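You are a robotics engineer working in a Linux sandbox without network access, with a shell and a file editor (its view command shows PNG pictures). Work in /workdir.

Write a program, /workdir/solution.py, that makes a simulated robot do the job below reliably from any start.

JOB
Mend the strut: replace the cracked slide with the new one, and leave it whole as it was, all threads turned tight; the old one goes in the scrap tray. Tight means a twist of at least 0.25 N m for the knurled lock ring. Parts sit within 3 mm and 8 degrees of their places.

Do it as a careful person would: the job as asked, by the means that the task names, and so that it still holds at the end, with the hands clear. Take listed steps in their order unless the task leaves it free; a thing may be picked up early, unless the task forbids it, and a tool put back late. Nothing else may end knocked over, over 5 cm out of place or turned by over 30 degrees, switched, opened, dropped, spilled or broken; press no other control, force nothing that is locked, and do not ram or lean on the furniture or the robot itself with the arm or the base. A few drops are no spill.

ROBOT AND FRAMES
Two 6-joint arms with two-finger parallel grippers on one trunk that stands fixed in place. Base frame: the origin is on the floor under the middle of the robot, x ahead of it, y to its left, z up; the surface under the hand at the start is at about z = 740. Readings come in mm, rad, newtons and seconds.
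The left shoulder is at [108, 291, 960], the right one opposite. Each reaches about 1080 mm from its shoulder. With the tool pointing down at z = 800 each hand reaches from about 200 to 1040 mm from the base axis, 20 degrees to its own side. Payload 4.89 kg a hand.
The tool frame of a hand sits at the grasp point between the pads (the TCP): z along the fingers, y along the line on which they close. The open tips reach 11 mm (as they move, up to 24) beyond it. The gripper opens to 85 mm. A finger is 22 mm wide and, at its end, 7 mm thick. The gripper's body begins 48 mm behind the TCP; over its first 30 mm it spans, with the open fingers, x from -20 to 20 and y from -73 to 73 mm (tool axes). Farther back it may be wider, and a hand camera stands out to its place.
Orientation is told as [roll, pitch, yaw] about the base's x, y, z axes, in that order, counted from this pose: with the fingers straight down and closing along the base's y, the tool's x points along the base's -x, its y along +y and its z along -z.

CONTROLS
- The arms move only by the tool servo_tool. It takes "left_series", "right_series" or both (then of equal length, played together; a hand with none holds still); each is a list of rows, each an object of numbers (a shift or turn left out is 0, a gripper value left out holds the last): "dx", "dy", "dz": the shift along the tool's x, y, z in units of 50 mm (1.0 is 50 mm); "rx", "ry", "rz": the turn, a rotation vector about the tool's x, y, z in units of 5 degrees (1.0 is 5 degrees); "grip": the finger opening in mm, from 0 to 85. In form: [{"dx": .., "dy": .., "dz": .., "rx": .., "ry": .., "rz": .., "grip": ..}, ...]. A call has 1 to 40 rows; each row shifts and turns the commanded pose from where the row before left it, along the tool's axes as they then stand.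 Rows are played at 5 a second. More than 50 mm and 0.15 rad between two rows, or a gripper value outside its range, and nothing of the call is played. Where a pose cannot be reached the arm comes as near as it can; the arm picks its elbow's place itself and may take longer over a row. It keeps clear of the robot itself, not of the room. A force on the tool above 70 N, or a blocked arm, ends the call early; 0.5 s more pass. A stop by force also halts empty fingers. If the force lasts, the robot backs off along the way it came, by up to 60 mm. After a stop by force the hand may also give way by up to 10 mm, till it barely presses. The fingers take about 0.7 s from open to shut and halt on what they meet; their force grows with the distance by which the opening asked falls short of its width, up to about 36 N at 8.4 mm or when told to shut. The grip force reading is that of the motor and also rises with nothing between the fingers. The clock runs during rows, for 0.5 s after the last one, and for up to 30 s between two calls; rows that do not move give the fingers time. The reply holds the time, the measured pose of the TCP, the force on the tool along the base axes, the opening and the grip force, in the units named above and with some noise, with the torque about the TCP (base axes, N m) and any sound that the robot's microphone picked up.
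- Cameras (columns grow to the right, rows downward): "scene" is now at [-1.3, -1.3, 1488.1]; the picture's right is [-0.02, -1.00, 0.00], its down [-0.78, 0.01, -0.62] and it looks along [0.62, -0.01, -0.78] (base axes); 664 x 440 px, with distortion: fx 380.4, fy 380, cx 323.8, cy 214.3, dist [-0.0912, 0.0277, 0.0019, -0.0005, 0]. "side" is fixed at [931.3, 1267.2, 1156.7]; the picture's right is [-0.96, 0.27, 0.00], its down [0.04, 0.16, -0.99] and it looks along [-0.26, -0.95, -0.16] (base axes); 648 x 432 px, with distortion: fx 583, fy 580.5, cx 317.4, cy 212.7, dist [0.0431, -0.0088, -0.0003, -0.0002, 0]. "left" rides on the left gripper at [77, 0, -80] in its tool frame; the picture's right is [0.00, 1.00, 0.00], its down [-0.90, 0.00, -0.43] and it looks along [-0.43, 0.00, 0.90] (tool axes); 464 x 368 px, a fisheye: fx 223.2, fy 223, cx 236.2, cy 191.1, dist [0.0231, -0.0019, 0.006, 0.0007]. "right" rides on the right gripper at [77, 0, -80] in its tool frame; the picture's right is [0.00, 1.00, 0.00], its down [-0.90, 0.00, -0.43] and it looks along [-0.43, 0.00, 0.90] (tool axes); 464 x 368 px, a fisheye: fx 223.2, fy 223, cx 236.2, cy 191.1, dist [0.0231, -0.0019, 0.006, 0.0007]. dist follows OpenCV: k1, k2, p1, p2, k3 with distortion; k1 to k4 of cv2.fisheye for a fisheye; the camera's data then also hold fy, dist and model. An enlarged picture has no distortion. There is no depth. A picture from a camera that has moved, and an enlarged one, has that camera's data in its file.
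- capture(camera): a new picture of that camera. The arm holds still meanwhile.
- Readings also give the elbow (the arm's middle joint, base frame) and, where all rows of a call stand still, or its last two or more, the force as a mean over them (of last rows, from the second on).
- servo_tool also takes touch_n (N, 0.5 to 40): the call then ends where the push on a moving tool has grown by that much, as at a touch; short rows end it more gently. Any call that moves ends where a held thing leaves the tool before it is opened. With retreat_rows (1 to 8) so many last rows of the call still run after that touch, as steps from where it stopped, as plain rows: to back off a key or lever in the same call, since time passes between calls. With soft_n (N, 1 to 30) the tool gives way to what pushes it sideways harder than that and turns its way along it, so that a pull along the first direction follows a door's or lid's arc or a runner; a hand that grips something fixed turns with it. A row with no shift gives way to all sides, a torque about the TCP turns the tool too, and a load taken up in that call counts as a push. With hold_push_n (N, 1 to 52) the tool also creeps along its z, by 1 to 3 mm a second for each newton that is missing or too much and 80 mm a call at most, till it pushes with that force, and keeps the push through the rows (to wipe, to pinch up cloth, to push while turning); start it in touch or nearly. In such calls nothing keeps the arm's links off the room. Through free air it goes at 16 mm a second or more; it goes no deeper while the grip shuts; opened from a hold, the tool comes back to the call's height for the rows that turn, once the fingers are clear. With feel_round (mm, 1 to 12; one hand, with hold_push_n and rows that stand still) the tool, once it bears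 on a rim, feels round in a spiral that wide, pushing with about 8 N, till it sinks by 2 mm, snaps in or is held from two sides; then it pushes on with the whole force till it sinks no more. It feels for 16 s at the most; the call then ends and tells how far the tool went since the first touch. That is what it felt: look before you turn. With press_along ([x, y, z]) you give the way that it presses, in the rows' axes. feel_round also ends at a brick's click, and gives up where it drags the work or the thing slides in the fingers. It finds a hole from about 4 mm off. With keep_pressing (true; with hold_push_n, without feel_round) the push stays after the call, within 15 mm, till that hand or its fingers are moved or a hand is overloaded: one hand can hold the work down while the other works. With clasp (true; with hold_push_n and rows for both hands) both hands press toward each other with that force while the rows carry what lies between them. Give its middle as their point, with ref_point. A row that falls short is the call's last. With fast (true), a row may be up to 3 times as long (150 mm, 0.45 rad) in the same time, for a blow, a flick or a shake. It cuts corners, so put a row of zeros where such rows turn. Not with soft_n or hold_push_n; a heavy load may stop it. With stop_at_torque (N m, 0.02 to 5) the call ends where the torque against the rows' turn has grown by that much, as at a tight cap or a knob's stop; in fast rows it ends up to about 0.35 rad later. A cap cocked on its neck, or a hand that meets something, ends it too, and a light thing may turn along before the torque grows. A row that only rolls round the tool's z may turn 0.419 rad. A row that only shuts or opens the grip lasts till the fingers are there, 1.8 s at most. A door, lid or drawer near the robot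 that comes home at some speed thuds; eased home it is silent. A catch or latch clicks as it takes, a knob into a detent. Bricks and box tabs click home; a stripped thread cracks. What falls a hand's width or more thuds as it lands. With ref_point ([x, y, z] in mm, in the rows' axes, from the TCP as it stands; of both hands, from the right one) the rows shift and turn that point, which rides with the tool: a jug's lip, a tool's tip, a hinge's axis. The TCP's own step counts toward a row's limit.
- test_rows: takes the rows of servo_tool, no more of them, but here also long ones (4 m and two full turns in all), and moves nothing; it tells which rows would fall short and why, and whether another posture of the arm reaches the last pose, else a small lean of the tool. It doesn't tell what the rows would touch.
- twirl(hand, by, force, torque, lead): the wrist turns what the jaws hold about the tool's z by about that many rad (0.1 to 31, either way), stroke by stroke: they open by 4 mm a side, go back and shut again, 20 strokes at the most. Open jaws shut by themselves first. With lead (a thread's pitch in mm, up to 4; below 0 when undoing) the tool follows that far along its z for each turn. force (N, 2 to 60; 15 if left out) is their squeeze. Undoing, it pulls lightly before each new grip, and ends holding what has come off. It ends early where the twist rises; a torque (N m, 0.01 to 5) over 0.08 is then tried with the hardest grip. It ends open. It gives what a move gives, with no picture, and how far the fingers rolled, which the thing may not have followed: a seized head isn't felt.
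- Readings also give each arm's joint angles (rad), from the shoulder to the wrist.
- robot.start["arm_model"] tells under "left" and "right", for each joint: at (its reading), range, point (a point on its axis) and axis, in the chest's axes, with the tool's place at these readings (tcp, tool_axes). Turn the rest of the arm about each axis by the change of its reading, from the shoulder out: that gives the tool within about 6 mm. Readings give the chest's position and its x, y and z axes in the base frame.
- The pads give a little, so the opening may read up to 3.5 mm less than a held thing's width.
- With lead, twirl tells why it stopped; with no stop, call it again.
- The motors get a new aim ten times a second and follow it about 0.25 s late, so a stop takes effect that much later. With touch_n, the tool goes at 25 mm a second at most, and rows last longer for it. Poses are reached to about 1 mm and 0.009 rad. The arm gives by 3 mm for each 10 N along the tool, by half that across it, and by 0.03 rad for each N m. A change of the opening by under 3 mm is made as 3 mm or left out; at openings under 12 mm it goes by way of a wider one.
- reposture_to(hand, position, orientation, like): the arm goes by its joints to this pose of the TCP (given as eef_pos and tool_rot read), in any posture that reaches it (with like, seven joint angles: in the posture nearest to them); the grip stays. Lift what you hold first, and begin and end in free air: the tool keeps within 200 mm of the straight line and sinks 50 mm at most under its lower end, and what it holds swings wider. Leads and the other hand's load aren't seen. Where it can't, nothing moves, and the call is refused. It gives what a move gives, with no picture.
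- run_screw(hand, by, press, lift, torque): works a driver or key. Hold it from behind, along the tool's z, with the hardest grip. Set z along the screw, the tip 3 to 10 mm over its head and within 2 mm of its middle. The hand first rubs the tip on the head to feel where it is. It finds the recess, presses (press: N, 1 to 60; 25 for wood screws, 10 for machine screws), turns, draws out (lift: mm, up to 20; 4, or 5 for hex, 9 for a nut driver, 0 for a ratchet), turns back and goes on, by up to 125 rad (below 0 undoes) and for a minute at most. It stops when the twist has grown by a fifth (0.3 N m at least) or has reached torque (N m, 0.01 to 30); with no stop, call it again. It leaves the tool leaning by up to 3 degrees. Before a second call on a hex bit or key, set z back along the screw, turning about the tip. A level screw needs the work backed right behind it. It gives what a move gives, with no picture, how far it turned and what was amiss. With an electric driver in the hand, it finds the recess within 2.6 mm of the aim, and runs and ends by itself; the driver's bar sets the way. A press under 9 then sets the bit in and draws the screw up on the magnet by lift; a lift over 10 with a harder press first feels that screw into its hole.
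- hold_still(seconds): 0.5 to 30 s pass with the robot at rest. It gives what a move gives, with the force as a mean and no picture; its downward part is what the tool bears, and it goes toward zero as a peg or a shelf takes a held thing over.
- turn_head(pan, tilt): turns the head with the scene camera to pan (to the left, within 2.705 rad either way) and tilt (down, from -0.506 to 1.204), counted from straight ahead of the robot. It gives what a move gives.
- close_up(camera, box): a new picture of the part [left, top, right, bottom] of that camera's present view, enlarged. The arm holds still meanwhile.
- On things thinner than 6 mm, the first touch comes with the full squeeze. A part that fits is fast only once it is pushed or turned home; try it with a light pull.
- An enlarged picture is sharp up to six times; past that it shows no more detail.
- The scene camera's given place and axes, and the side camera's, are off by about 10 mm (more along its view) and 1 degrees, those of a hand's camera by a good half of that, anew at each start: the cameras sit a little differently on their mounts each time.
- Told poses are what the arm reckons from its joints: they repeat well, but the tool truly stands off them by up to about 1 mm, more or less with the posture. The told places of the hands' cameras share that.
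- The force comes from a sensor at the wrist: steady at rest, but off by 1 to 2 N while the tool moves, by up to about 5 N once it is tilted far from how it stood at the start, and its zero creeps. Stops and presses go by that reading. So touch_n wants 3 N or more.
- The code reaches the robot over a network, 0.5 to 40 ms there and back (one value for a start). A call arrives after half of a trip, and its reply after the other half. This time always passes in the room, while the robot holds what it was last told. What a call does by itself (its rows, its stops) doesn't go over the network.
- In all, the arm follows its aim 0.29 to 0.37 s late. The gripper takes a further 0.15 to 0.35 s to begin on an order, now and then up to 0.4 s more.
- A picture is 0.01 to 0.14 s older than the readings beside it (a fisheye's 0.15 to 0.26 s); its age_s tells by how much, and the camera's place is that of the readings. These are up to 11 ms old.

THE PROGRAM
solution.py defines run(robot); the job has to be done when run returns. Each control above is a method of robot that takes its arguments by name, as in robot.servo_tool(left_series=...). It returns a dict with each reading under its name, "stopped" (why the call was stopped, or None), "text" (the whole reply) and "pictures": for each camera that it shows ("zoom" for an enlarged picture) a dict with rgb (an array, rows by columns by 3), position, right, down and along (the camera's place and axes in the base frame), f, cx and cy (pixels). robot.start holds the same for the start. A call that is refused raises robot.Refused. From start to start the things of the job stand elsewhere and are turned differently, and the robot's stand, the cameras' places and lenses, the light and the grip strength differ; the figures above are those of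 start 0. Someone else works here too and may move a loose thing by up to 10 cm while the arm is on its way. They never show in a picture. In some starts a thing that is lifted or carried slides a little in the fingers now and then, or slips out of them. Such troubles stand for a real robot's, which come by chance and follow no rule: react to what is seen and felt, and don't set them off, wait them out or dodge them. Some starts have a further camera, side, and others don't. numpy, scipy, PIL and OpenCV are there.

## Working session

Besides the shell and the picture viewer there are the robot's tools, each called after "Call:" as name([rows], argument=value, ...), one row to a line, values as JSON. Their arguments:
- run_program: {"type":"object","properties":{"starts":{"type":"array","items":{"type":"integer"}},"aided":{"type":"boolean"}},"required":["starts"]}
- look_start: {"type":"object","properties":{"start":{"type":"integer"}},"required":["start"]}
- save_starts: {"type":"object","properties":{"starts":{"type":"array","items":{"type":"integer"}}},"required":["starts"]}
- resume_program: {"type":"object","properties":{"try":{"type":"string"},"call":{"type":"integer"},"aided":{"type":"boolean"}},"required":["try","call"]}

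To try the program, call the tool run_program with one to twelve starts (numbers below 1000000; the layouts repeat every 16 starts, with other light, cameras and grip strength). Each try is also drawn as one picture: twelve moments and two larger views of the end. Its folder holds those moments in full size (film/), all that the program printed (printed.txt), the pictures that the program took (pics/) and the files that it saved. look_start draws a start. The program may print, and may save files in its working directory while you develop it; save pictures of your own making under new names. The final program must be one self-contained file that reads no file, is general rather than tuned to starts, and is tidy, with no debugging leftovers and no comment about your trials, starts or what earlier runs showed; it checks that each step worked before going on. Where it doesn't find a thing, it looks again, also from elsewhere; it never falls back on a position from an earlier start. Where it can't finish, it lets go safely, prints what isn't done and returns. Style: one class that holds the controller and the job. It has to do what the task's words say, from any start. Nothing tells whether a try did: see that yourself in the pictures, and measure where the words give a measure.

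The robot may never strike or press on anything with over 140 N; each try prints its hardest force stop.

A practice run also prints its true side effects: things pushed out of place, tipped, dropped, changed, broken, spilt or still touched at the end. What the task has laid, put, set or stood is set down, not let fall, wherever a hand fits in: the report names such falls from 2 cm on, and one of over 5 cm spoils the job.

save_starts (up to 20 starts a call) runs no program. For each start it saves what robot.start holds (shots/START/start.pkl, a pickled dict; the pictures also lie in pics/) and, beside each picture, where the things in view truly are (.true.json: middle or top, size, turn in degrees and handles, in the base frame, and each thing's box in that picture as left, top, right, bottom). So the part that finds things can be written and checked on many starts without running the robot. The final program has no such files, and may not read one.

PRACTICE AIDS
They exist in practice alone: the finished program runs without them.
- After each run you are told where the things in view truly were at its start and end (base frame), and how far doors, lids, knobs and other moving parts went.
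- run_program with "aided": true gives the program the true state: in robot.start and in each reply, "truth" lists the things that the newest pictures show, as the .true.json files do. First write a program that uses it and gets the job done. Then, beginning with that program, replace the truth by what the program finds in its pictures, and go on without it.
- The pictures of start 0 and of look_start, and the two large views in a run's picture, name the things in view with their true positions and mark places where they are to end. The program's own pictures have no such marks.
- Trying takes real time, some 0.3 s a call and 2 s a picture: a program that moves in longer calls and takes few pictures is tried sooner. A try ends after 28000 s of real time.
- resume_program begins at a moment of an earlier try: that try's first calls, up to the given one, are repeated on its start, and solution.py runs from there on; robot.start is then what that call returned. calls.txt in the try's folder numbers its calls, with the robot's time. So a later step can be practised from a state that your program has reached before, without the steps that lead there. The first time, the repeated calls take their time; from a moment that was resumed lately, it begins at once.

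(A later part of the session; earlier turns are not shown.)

View /workdir/view/a.png

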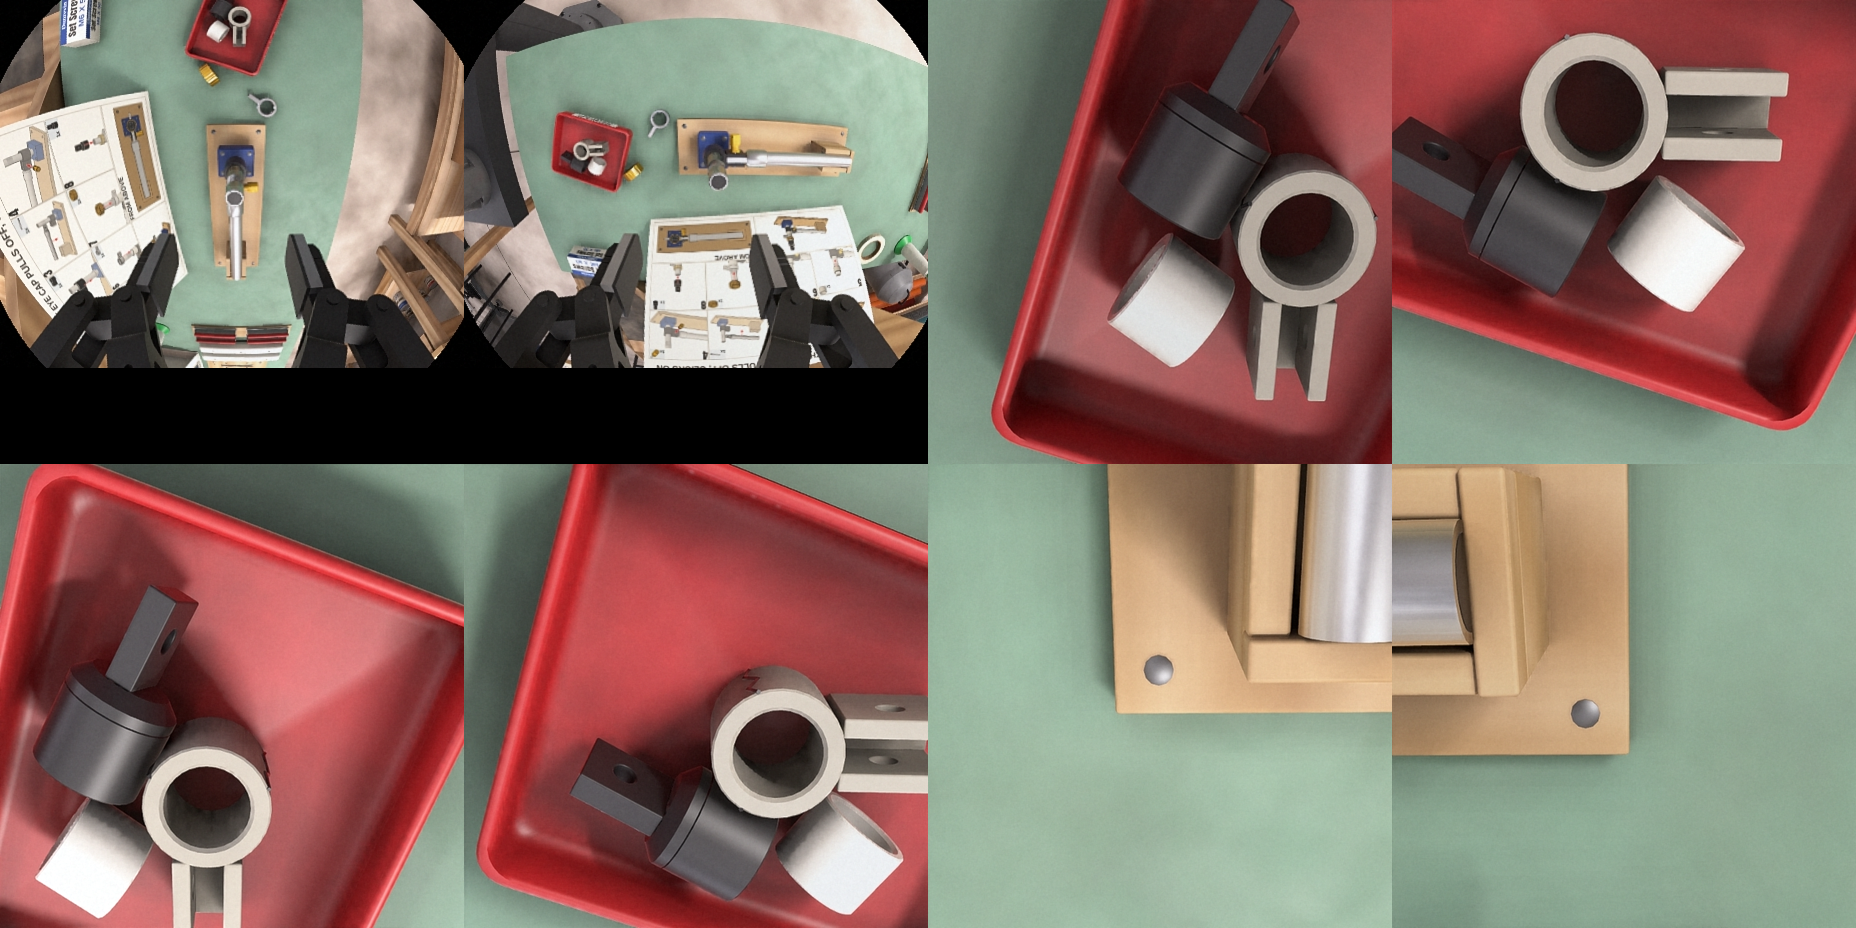

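```bash
cd /workdir && wc -l src/*.py dev/*.py && cat mk.sh
```

```text
   121 src/a_geometry.py
   238 src/b_vision.py
   217 src/c_models.py
   238 src/d_motion.py
   103 src/e_survey.py
   335 src/f_parts.py
   323 src/g_job.py
     2 dev/cfg.py
    81 dev/dev.py
    55 dev/dims.py
    18 dev/e1.py
    14 dev/e10.py
    12 dev/e11.py
    21 dev/e2.py
    15 dev/e3.py
     8 dev/e4.py
    21 dev/e5.py
    14 dev/e6.py
     9 dev/e7.py
    11 dev/e8.py
    12 dev/e9.py
    99 dev/lib.py
    19 dev/off.py
     6 dev/resume.py
     1 dev/state.py
    21 dev/sub.py
     6 dev/t1.py
    39 dev/t10.py
    19 dev/t11.py
    15 dev/t12.py
     8 dev/t13.py
     4 dev/t14.py
    26 dev/t2.py
    20 dev/t3.py
     9 dev/t4.py
    14 dev/t5.py
     9 dev/t6.py
    14 dev/t7.py
     6 dev/t8.py
    24 dev/t9.py
    33 dev/vt.py
    19 dev/x1.py
    13 dev/x2.py
     2 dev/x3.py
     2 dev/x4.py
    31 dev/x5.py
  2327 total
#!/bin/bash
# ./mk.sh [dev files]: builds solution.py from src/ plus dev files
cat src/*.py "$@" > solution.py
```

```bash
cd /workdir && cat src/a_geometry.py src/b_vision.py
```

```text
"""Mend the strut: swap the cracked slide for the new one and put the strut together again.

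Lengths are in mm, poses are 4 x 4 matrices. The strut's frame has its origin on the bench under
the post, x along the brace tube and z up; the pin's knob is on its +y side.
"""
from collections import Counter, namedtuple
from functools import lru_cache
from itertools import groupby, islice, product

import cv2
import numpy as np
from numpy.linalg import inv, norm
from scipy.spatial import ConvexHull
from scipy.spatial.transform import Rotation

Shape = namedtuple("Shape", "points tangents faces sharp solids")
Solid = namedtuple("Solid", "corners planes centre radius")
Part = namedtuple("Part", "colour middle size spot rests fitting loose")
Grasp = namedtuple("Grasp", "pose width")

UP = np.array([0.0, 0.0, 1.0])


# ---------------------------------------------------------------- geometry

def frame(shift=(0, 0, 0), yaw=0, pitch=0, roll=0):
    pose = np.eye(4)
    pose[:3, :3] = Rotation.from_euler("xyz", [roll, pitch, yaw], degrees=True).as_matrix()
    pose[:3, 3] = shift
    return pose


def twist(step):
    """The pose of a shift step[:3] with a rotation vector step[3:]."""
    pose = np.eye(4)
    pose[:3, :3] = Rotation.from_rotvec(step[3:]).as_matrix()
    pose[:3, 3] = step[:3]
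    return pose


def untwist(pose):
    return np.r_[pose[:3, 3], Rotation.from_matrix(pose[:3, :3]).as_rotvec()]


def apply(pose, points):
    return np.asarray(points, float) @ pose[:3, :3].T + pose[:3, 3]


def yaw_of(pose):
    return np.degrees(np.arctan2(pose[1, 0], pose[0, 0]))


def turned(pose, point, axis, degrees):
    """The pose turned about an axis through a point."""
    return frame(point) @ twist(np.r_[0, 0, 0, np.radians(degrees) * axis]) @ frame(-point) @ pose


def angle_between(a, b):
    return np.degrees(np.arctan2(norm(np.cross(a, b)), a @ b))


def best(matches):
    """The (score, pose) with the highest score."""
    return max(matches, key=lambda match: match[0])


def box(xs, ys, zs):
    return np.array(list(product(xs, ys, zs)), float)


def lathe(profile, axis=2, at=(0, 0, 0), sides=40):
    """Corners of a convex body of revolution; the profile lists (radius, place along the axis)."""
    angles = (np.arange(sides) + 0.5) * 2 * np.pi / sides
    rings = [np.c_[r * np.cos(angles), r * np.sin(angles), np.full(sides, h)] for r, h in profile]
    return np.roll(np.vstack(rings), axis + 1, axis=1) + at


def rod(radius, low, high, **where):
    return lathe([(radius, low), (radius, high)], **where)


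def shape(*bodies, spacing=1.0):
    """A union of convex bodies, with points sampled along all their edges."""
    points, tangents, faces, solids = [], [], [], []
    for corners in bodies:
        hull = ConvexHull(corners)
        normals = hull.equations[:, :3]
        for i, (simplex, neighbours) in enumerate(zip(hull.simplices, hull.neighbors)):
            for k, j in enumerate(neighbours):
                if j > i and normals[i] @ normals[j] < 0.9999:
                    a, b = corners[np.delete(simplex, k)]
                    count = max(1, round(norm(b - a) / spacing))
                    points.append(a + np.outer((np.arange(count) + 0.5) / count, b - a))
                    tangents += [(b - a) / norm(b - a)] * count
                    faces += [normals[[i, j]]] * count
        centre = corners.mean(0)
        solids.append(Solid(corners, np.unique(hull.equations.round(5), axis=0), centre,
                            norm(corners - centre, axis=1).max()))
    faces = np.array(faces)
    sharp = (faces[:, 0] * faces[:, 1]).sum(1) < 0.8
    return Shape(np.vstack(points), np.array(tangents), faces, sharp, solids)


def hidden(points, eye, things):
    """Which points the (shape, pose) things hide from the eye."""
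    mask = np.zeros(len(points), bool)
    for body, pose in things:
        back = inv(pose)
        start = apply(back, points)
        rays = apply(back, eye) - start
        reach = norm(rays, axis=1)
        rays /= reach[:, None]
        for solid in body.solids:
            near = np.flatnonzero(~mask & (norm(np.cross(solid.centre - start, rays), axis=1) < solid.radius))
            slope = rays[near] @ solid.planes[:, :3].T
            height = start[near] @ solid.planes[:, :3].T + solid.planes[:, 3] + 0.02
            cut = -height / np.where(np.abs(slope) < 1e-9, 1e-9, slope)
            enter = np.where(slope < 0, cut, 0).max(1, initial=0)
            leave = np.minimum(np.where(slope >= 0, cut, np.inf).min(1, initial=np.inf), reach[near])
            mask[near] = leave > enter
    return mask


# ---------------------------------------------------------------- vision

BINS = 12


def project(lens, points):
    """Pixels of points given in a camera's own frame."""
    x, y, z = np.moveaxis(points, -1, 0)
    if lens.get("model") == "fisheye":
        off = np.hypot(x, y) + 1e-9
        angle = np.arctan2(off, z)
        gain = angle * np.polyval([*lens["dist"][::-1], 1], np.minimum(angle, 1.6) ** 2) / off
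        a, b = x * gain, y * gain
    else:
        a, b = x / np.maximum(z, 1), y / np.maximum(z, 1)
        if "dist" in lens:
            k1, k2, p1, p2, k3 = lens["dist"]
            r2 = np.minimum(a * a + b * b, 4)
            gain = np.polyval([k3, k2, k1, 1], r2)
            a, b = (a * gain + 2 * p1 * a * b + p2 * (r2 + 2 * a * a),
                    b * gain + 2 * p2 * a * b + p1 * (r2 + 2 * b * b))
    return np.stack([lens["cx"] + lens["f"] * a, lens["cy"] + lens.get("fy", lens["f"]) * b], -1)


def camera_pose(picture):
    pose = np.eye(4)
    axes = np.c_[picture["right"], picture["down"], picture["along"]]
    pose[:3, :3] = Rotation.from_matrix(axes).as_matrix()
    pose[:3, 3] = picture["position"]
    return pose


def edge_maps(rgb):
    """Edge points to a fraction of a pixel, and per direction the distance to the nearest and its number."""
    image = cv2.GaussianBlur(np.log(rgb.astype(np.float32) + 60), (0, 0), 1.2)
    gx, gy = (cv2.Sobel(image, cv2.CV_32F, k, 1 - k, scale=1 / 8) for k in (1, 0))
    xx, yy, xy = (gx * gx).mean(2), (gy * gy).mean(2), (gx * gy).mean(2)
    strength = np.sqrt((xx + yy + np.hypot(xx - yy, 2 * xy)) / 2)
    angle = np.arctan2(2 * xy, xx - yy) / 2
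    cols, rows = np.meshgrid(*(np.arange(n, dtype=np.float32) for n in strength.shape[::-1]))
    far_before, before, after, far_after = (
        cv2.remap(strength, cols + s * np.cos(angle), rows + s * np.sin(angle), cv2.INTER_LINEAR, borderValue=1e3)
        for s in (-3.5, -1, 1, 3.5))
    floor = np.clip(3.5 * np.percentile(strength, 35), 0.009, 0.02)
    ridge = (strength >= before) & (strength > after) & (strength > 1.4 * np.minimum(far_before, far_after) + floor)
    _, chain, facts, _ = cv2.connectedComponentsWithStats(ridge.astype(np.uint8))
    ridge &= facts[chain, cv2.CC_STAT_AREA] >= 7
    slide = (after - before) / np.maximum(2 * (2 * strength - before - after), 1e-9)
    places = np.dstack([cols + slide * np.cos(angle), rows + slide * np.sin(angle)])
    distances, nearest = [], []
    for k in range(BINS):
        chosen = ridge & (np.abs(np.sin(angle - k * np.pi / BINS)) < 0.3)
        chosen[0, 0] = True
        distance, label = cv2.distanceTransformWithLabels((~chosen).astype(np.uint8), cv2.DIST_L2, 5,
                                                          labelType=cv2.DIST_LABEL_PIXEL)
        distances.append(distance)
        nearest.append(np.flatnonzero(chosen).astype(np.int32)[label - 1])
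    return places.reshape(-1, 2), np.array(distances), np.array(nearest)


def outline(view, body, pose, others, most=500):
    """The visible edge points of a posed shape: their numbers and their normals in the picture."""
    eye = view["pose"][:3, 3]
    facing = np.einsum("nfk,nk->nf", body.faces, apply(inv(pose), eye) - body.points) > 0
    index = np.flatnonzero((facing[:, 0] != facing[:, 1]) | (body.sharp & facing[:, 0]))
    to_camera = inv(view["pose"]) @ pose
    pixels = project(view, apply(to_camera, body.points[index]))
    index = index[((pixels > 3) & (pixels < np.array(view["rgb"].shape[1::-1]) - 4)).all(1)]
    index = index[::len(index) // (2 * most) + 1]
    index = index[~hidden(apply(pose, body.points[index]), eye, [(body, pose), *others, *view["hand"]])]
    ends = [project(view, apply(to_camera, body.points[index] + s * body.tangents[index])) for s in (-0.2, 0.2)]
    along = ends[1] - ends[0]
    length = norm(along, axis=1)
    keep = length > 0.3 * np.median(length) if len(index) else np.zeros(0, bool)
    return index[keep], (along[keep] / length[keep, None])[:, ::-1] * [1, -1]


def lookup(view, pixels, normals, table):
    bins = np.round(np.arctan2(normals[:, 1], normals[:, 0]) * BINS / np.pi).astype(int) % BINS
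    cols, rows = np.moveaxis(np.clip(pixels.round(), 0, np.array(table.shape[:0:-1]) - 1).astype(int), -1, 0)
    return table[bins, rows, cols]


def edge_scores(views, body, pose, others, shifts, slack, colour=None, most=120):
    """For each shift of the pose, the share of its outline that has an edge within about slack mm, by that colour."""
    total, count = np.zeros(len(shifts)), 0
    for view in views:
        index, normals = outline(view, body, pose, others, most)
        back = inv(view["pose"])
        points = apply(back @ pose, body.points[index])
        width = np.maximum(slack * view["f"] / norm(points, axis=1), 1.5)
        pixels = project(view, points + (shifts @ back[:3, :3].T)[:, None])
        hits = np.exp(-0.5 * (lookup(view, pixels, normals, view["edges"][1]) / width) ** 2)
        if colour:
            hits *= 0.3 + 0.7 * lookup(view, pixels, normals, spread_colour(view, colour))
        total += hits.sum(1)
        count += len(index)
    return total / max(count, 20)


def refine(views, body, pose, others, spread, pivot, slack=2.0, mount_spread=np.zeros(6)):
    """Draws a shape's outline onto the edges in the views.

    spread tells how far the pose may be off along and about the axes of the pivot (mm, rad), mount_spread the
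    same for the camera on its mount. Returns the pose and the correction of the mount.
    """
    scale = np.r_[spread, mount_spread]
    state = np.zeros(12)
    lever = inv(pivot) @ pose
    for width in np.geomspace(slack, 0.25, 6):
        posed = [dict(view, pose=view["pose"] @ twist(state[6:])) for view in views]
        outlines = [outline(view, body, pivot @ twist(state[:6]) @ lever, others) for view in posed]
        for _ in range(3):
            matrix, vector = np.eye(12), -state / np.maximum(scale, 1e-9)
            for view, (index, normals) in zip(views, outlines):
                to_camera = inv(view["pose"] @ twist(state[6:])) @ pivot @ twist(state[:6])
                own = apply(lever, body.points[index])
                points = apply(to_camera, own)
                pixels = project(view, points)
                found = view["edges"][0][lookup(view, pixels, normals, view["edges"][2])]
                per_mm = view["f"] / norm(points, axis=1)
                miss = norm(found - pixels, axis=1) / np.maximum(width * per_mm, 1.2)
                weight = np.exp(-0.25 * miss ** 2) / np.maximum(0.6 * per_mm, 1.5) / np.sqrt(1 + len(index) / 200)
                pull = np.stack([((project(view, points + 0.01 * e) - pixels) * normals).sum(1) / 0.01
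                                 for e in np.eye(3)], 1)
                own_pull = pull @ to_camera[:3, :3]
                rows = np.c_[own_pull, np.cross(own, own_pull), -pull, -np.cross(points, pull)]
                rows *= scale * weight[:, None]
                matrix += rows.T @ rows
                vector += rows.T @ (weight * ((found - pixels) * normals).sum(1))
            state += scale * np.linalg.solve(matrix, vector)
    return pivot @ twist(state[:6]) @ lever, twist(state[6:])


def balance(rgb):
    """The gains that give the green bench mat its usual colour in a camera's pictures."""
    pixels = cv2.blur(rgb, (3, 3)).reshape(-1, 3).astype(float)
    light = pixels.sum(1)
    r, g, b = pixels.T / (light + 30)
    green = (g - r > 0.035) & (g - b > 0.005) & (light > 120)
    if green.sum() < 500:
        return np.ones(3)
    lit = green & (np.abs(light / np.percentile(light[green], 65) - 1) < 0.1)
    return [105, 129, 116] / np.median(pixels[lit], axis=0)


def colours(view):
    """How much each pixel looks like each kind of surface, from 0 to 1."""
    if "colours" in view:
        return view["colours"]
    image = cv2.GaussianBlur((view["rgb"] * view["gain"]).astype(np.float32), (0, 0), 0.7)
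    r, g, b = np.moveaxis(image, 2, 0) / (image.sum(2) + 30)
    light = image.sum(2) / 350

    def over(value, level, blur=0.04):
        return np.clip((value - level) / blur + 0.5, 0, 1)

    green = over(g - r, 0.03, 0.03) * over(g - b, -0.005, 0.03)
    plain = (1 - green) * over(0.09, np.maximum(np.abs(r - b), np.abs(r - g)))
    view["colours"] = {
        "mat": green * over(light, 0.25, 0.1),
        "wood": over(r - b, 0.08) * over(r - g, 0.02) * over(0.17, r - g) * over(0.17, g - b),
        "gold": over(g - b, 0.15) * over(r - g, -0.02),
        "blue": over(b - r, 0.11) * over(b - g, 0.07),
        "red": over(r - g, 0.2, 0.08) * over(0.08, g - b),
        "pale": plain * over(light, 0.8, 0.3),
        "grey": plain * over(light, 0.45, 0.2),
        "dark": np.maximum(over(0.27, light, 0.1), plain * over(0.8, light, 0.2)) * over(0.1, np.abs(r - b))}
    view["colours"]["ground"] = np.maximum.reduce([view["colours"][kind] for kind in ("mat", "wood", "red")])
    return view["colours"]


def spread_colour(view, colour):
    """A table for lookup that tells where a colour is within about a millimetre."""
    size = 2 * max(2, round(view["f"] / 160)) + 1
    near = cv2.dilate(colours(view)[colour], np.ones((size, size), np.uint8))
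    return np.broadcast_to(near, (BINS, *near.shape))


def unoccluded(view, things):
    """A mask of the picture without the things, the gripper and a fisheye's black corners."""
    mask = np.ones(view["rgb"].shape[:2], np.uint8)
    for body, pose in [*view["hand"], *things]:
        for solid in body.solids:
            corners = solid.corners if len(solid.corners) > 16 else (solid.corners[:, None] + solid.corners) / 2
            seen = apply(inv(view["pose"]) @ pose, corners.reshape(-1, 3))
            if (seen[:, 2] > 0).any():
                pixels = np.clip(project(view, seen[seen[:, 2] > 0]), -4e3, 4e3).astype(np.int32)
                cv2.fillConvexPoly(mask, cv2.convexHull(pixels), 0)
    if view.get("model") == "fisheye":
        rows, cols = np.indices(mask.shape)
        mask[np.hypot(cols - view["cx"], rows - view["cy"]) > 1.03 * view["f"]] = 0
    return mask.astype(np.float32)


def colour_at(views, colour, grid, things=()):
    """For each view and place of the grid how much it shows that colour there; NaN where the place is out of sight."""
    layers = []
    for view in views:
        seen = apply(inv(view["pose"]), grid)
        pixels = np.where(seen[..., 2:] > 20, project(view, seen), -9).astype(np.float32)
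        value, valid = (cv2.remap(image, pixels, None, cv2.INTER_LINEAR)
                        for image in (colours(view)[colour], unoccluded(view, things)))
        layers.append(np.where(valid > 0.99, value, np.nan))
    return np.array(layers)


def seen_mean(values):
    return np.nansum(values, 0) / np.maximum(np.isfinite(values).sum(0), 1)


def plane_grid(centre, reach, cell):
    steps = np.arange(-(reach // cell), reach // cell + 1) * cell
    return np.stack(np.meshgrid(steps, steps, [0], indexing="ij"), -1)[:, :, 0] + np.asarray(centre, float)


def sweep(views, pattern, centre, reach, yaws, cell=5, keep=1, things=()):
    """The likeliest (score, pose) of a pattern on the bench. It lists (colour, height, places) that belong to a thing."""
    pad = int(max(norm(places, axis=1).max() for _, _, places in pattern) / cell) + 1
    grid = plane_grid(centre, reach + pad * cell, cell)
    size = len(grid) - 2 * pad
    maps = [seen_mean(colour_at(views, colour, grid + [0, 0, height], things)) for colour, height, _ in pattern]
    scores, best_yaw = np.zeros((size, size)), np.zeros((size, size))
    for yaw in yaws:
        score = np.ones((size, size))
        for layer, (_, _, places) in zip(maps, pattern):
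            offsets = np.round(places @ frame(yaw=yaw)[:2, :2].T / cell).astype(int) + pad
            score *= 0.1 + sum(layer[i:i + size, j:j + size] for i, j in offsets) / len(offsets)
        best_yaw[score > scores] = yaw
        scores = np.maximum(scores, score)
    grid, found = grid[pad:-pad, pad:-pad], []
    for _ in range(keep):
        top = np.unravel_index(scores.argmax(), scores.shape)
        found.append((scores[top] ** (1 / len(pattern)) - 0.1, frame(grid[top], best_yaw[top])))
        scores[norm(grid - grid[top], axis=2) < 35] = 0
    return found
```

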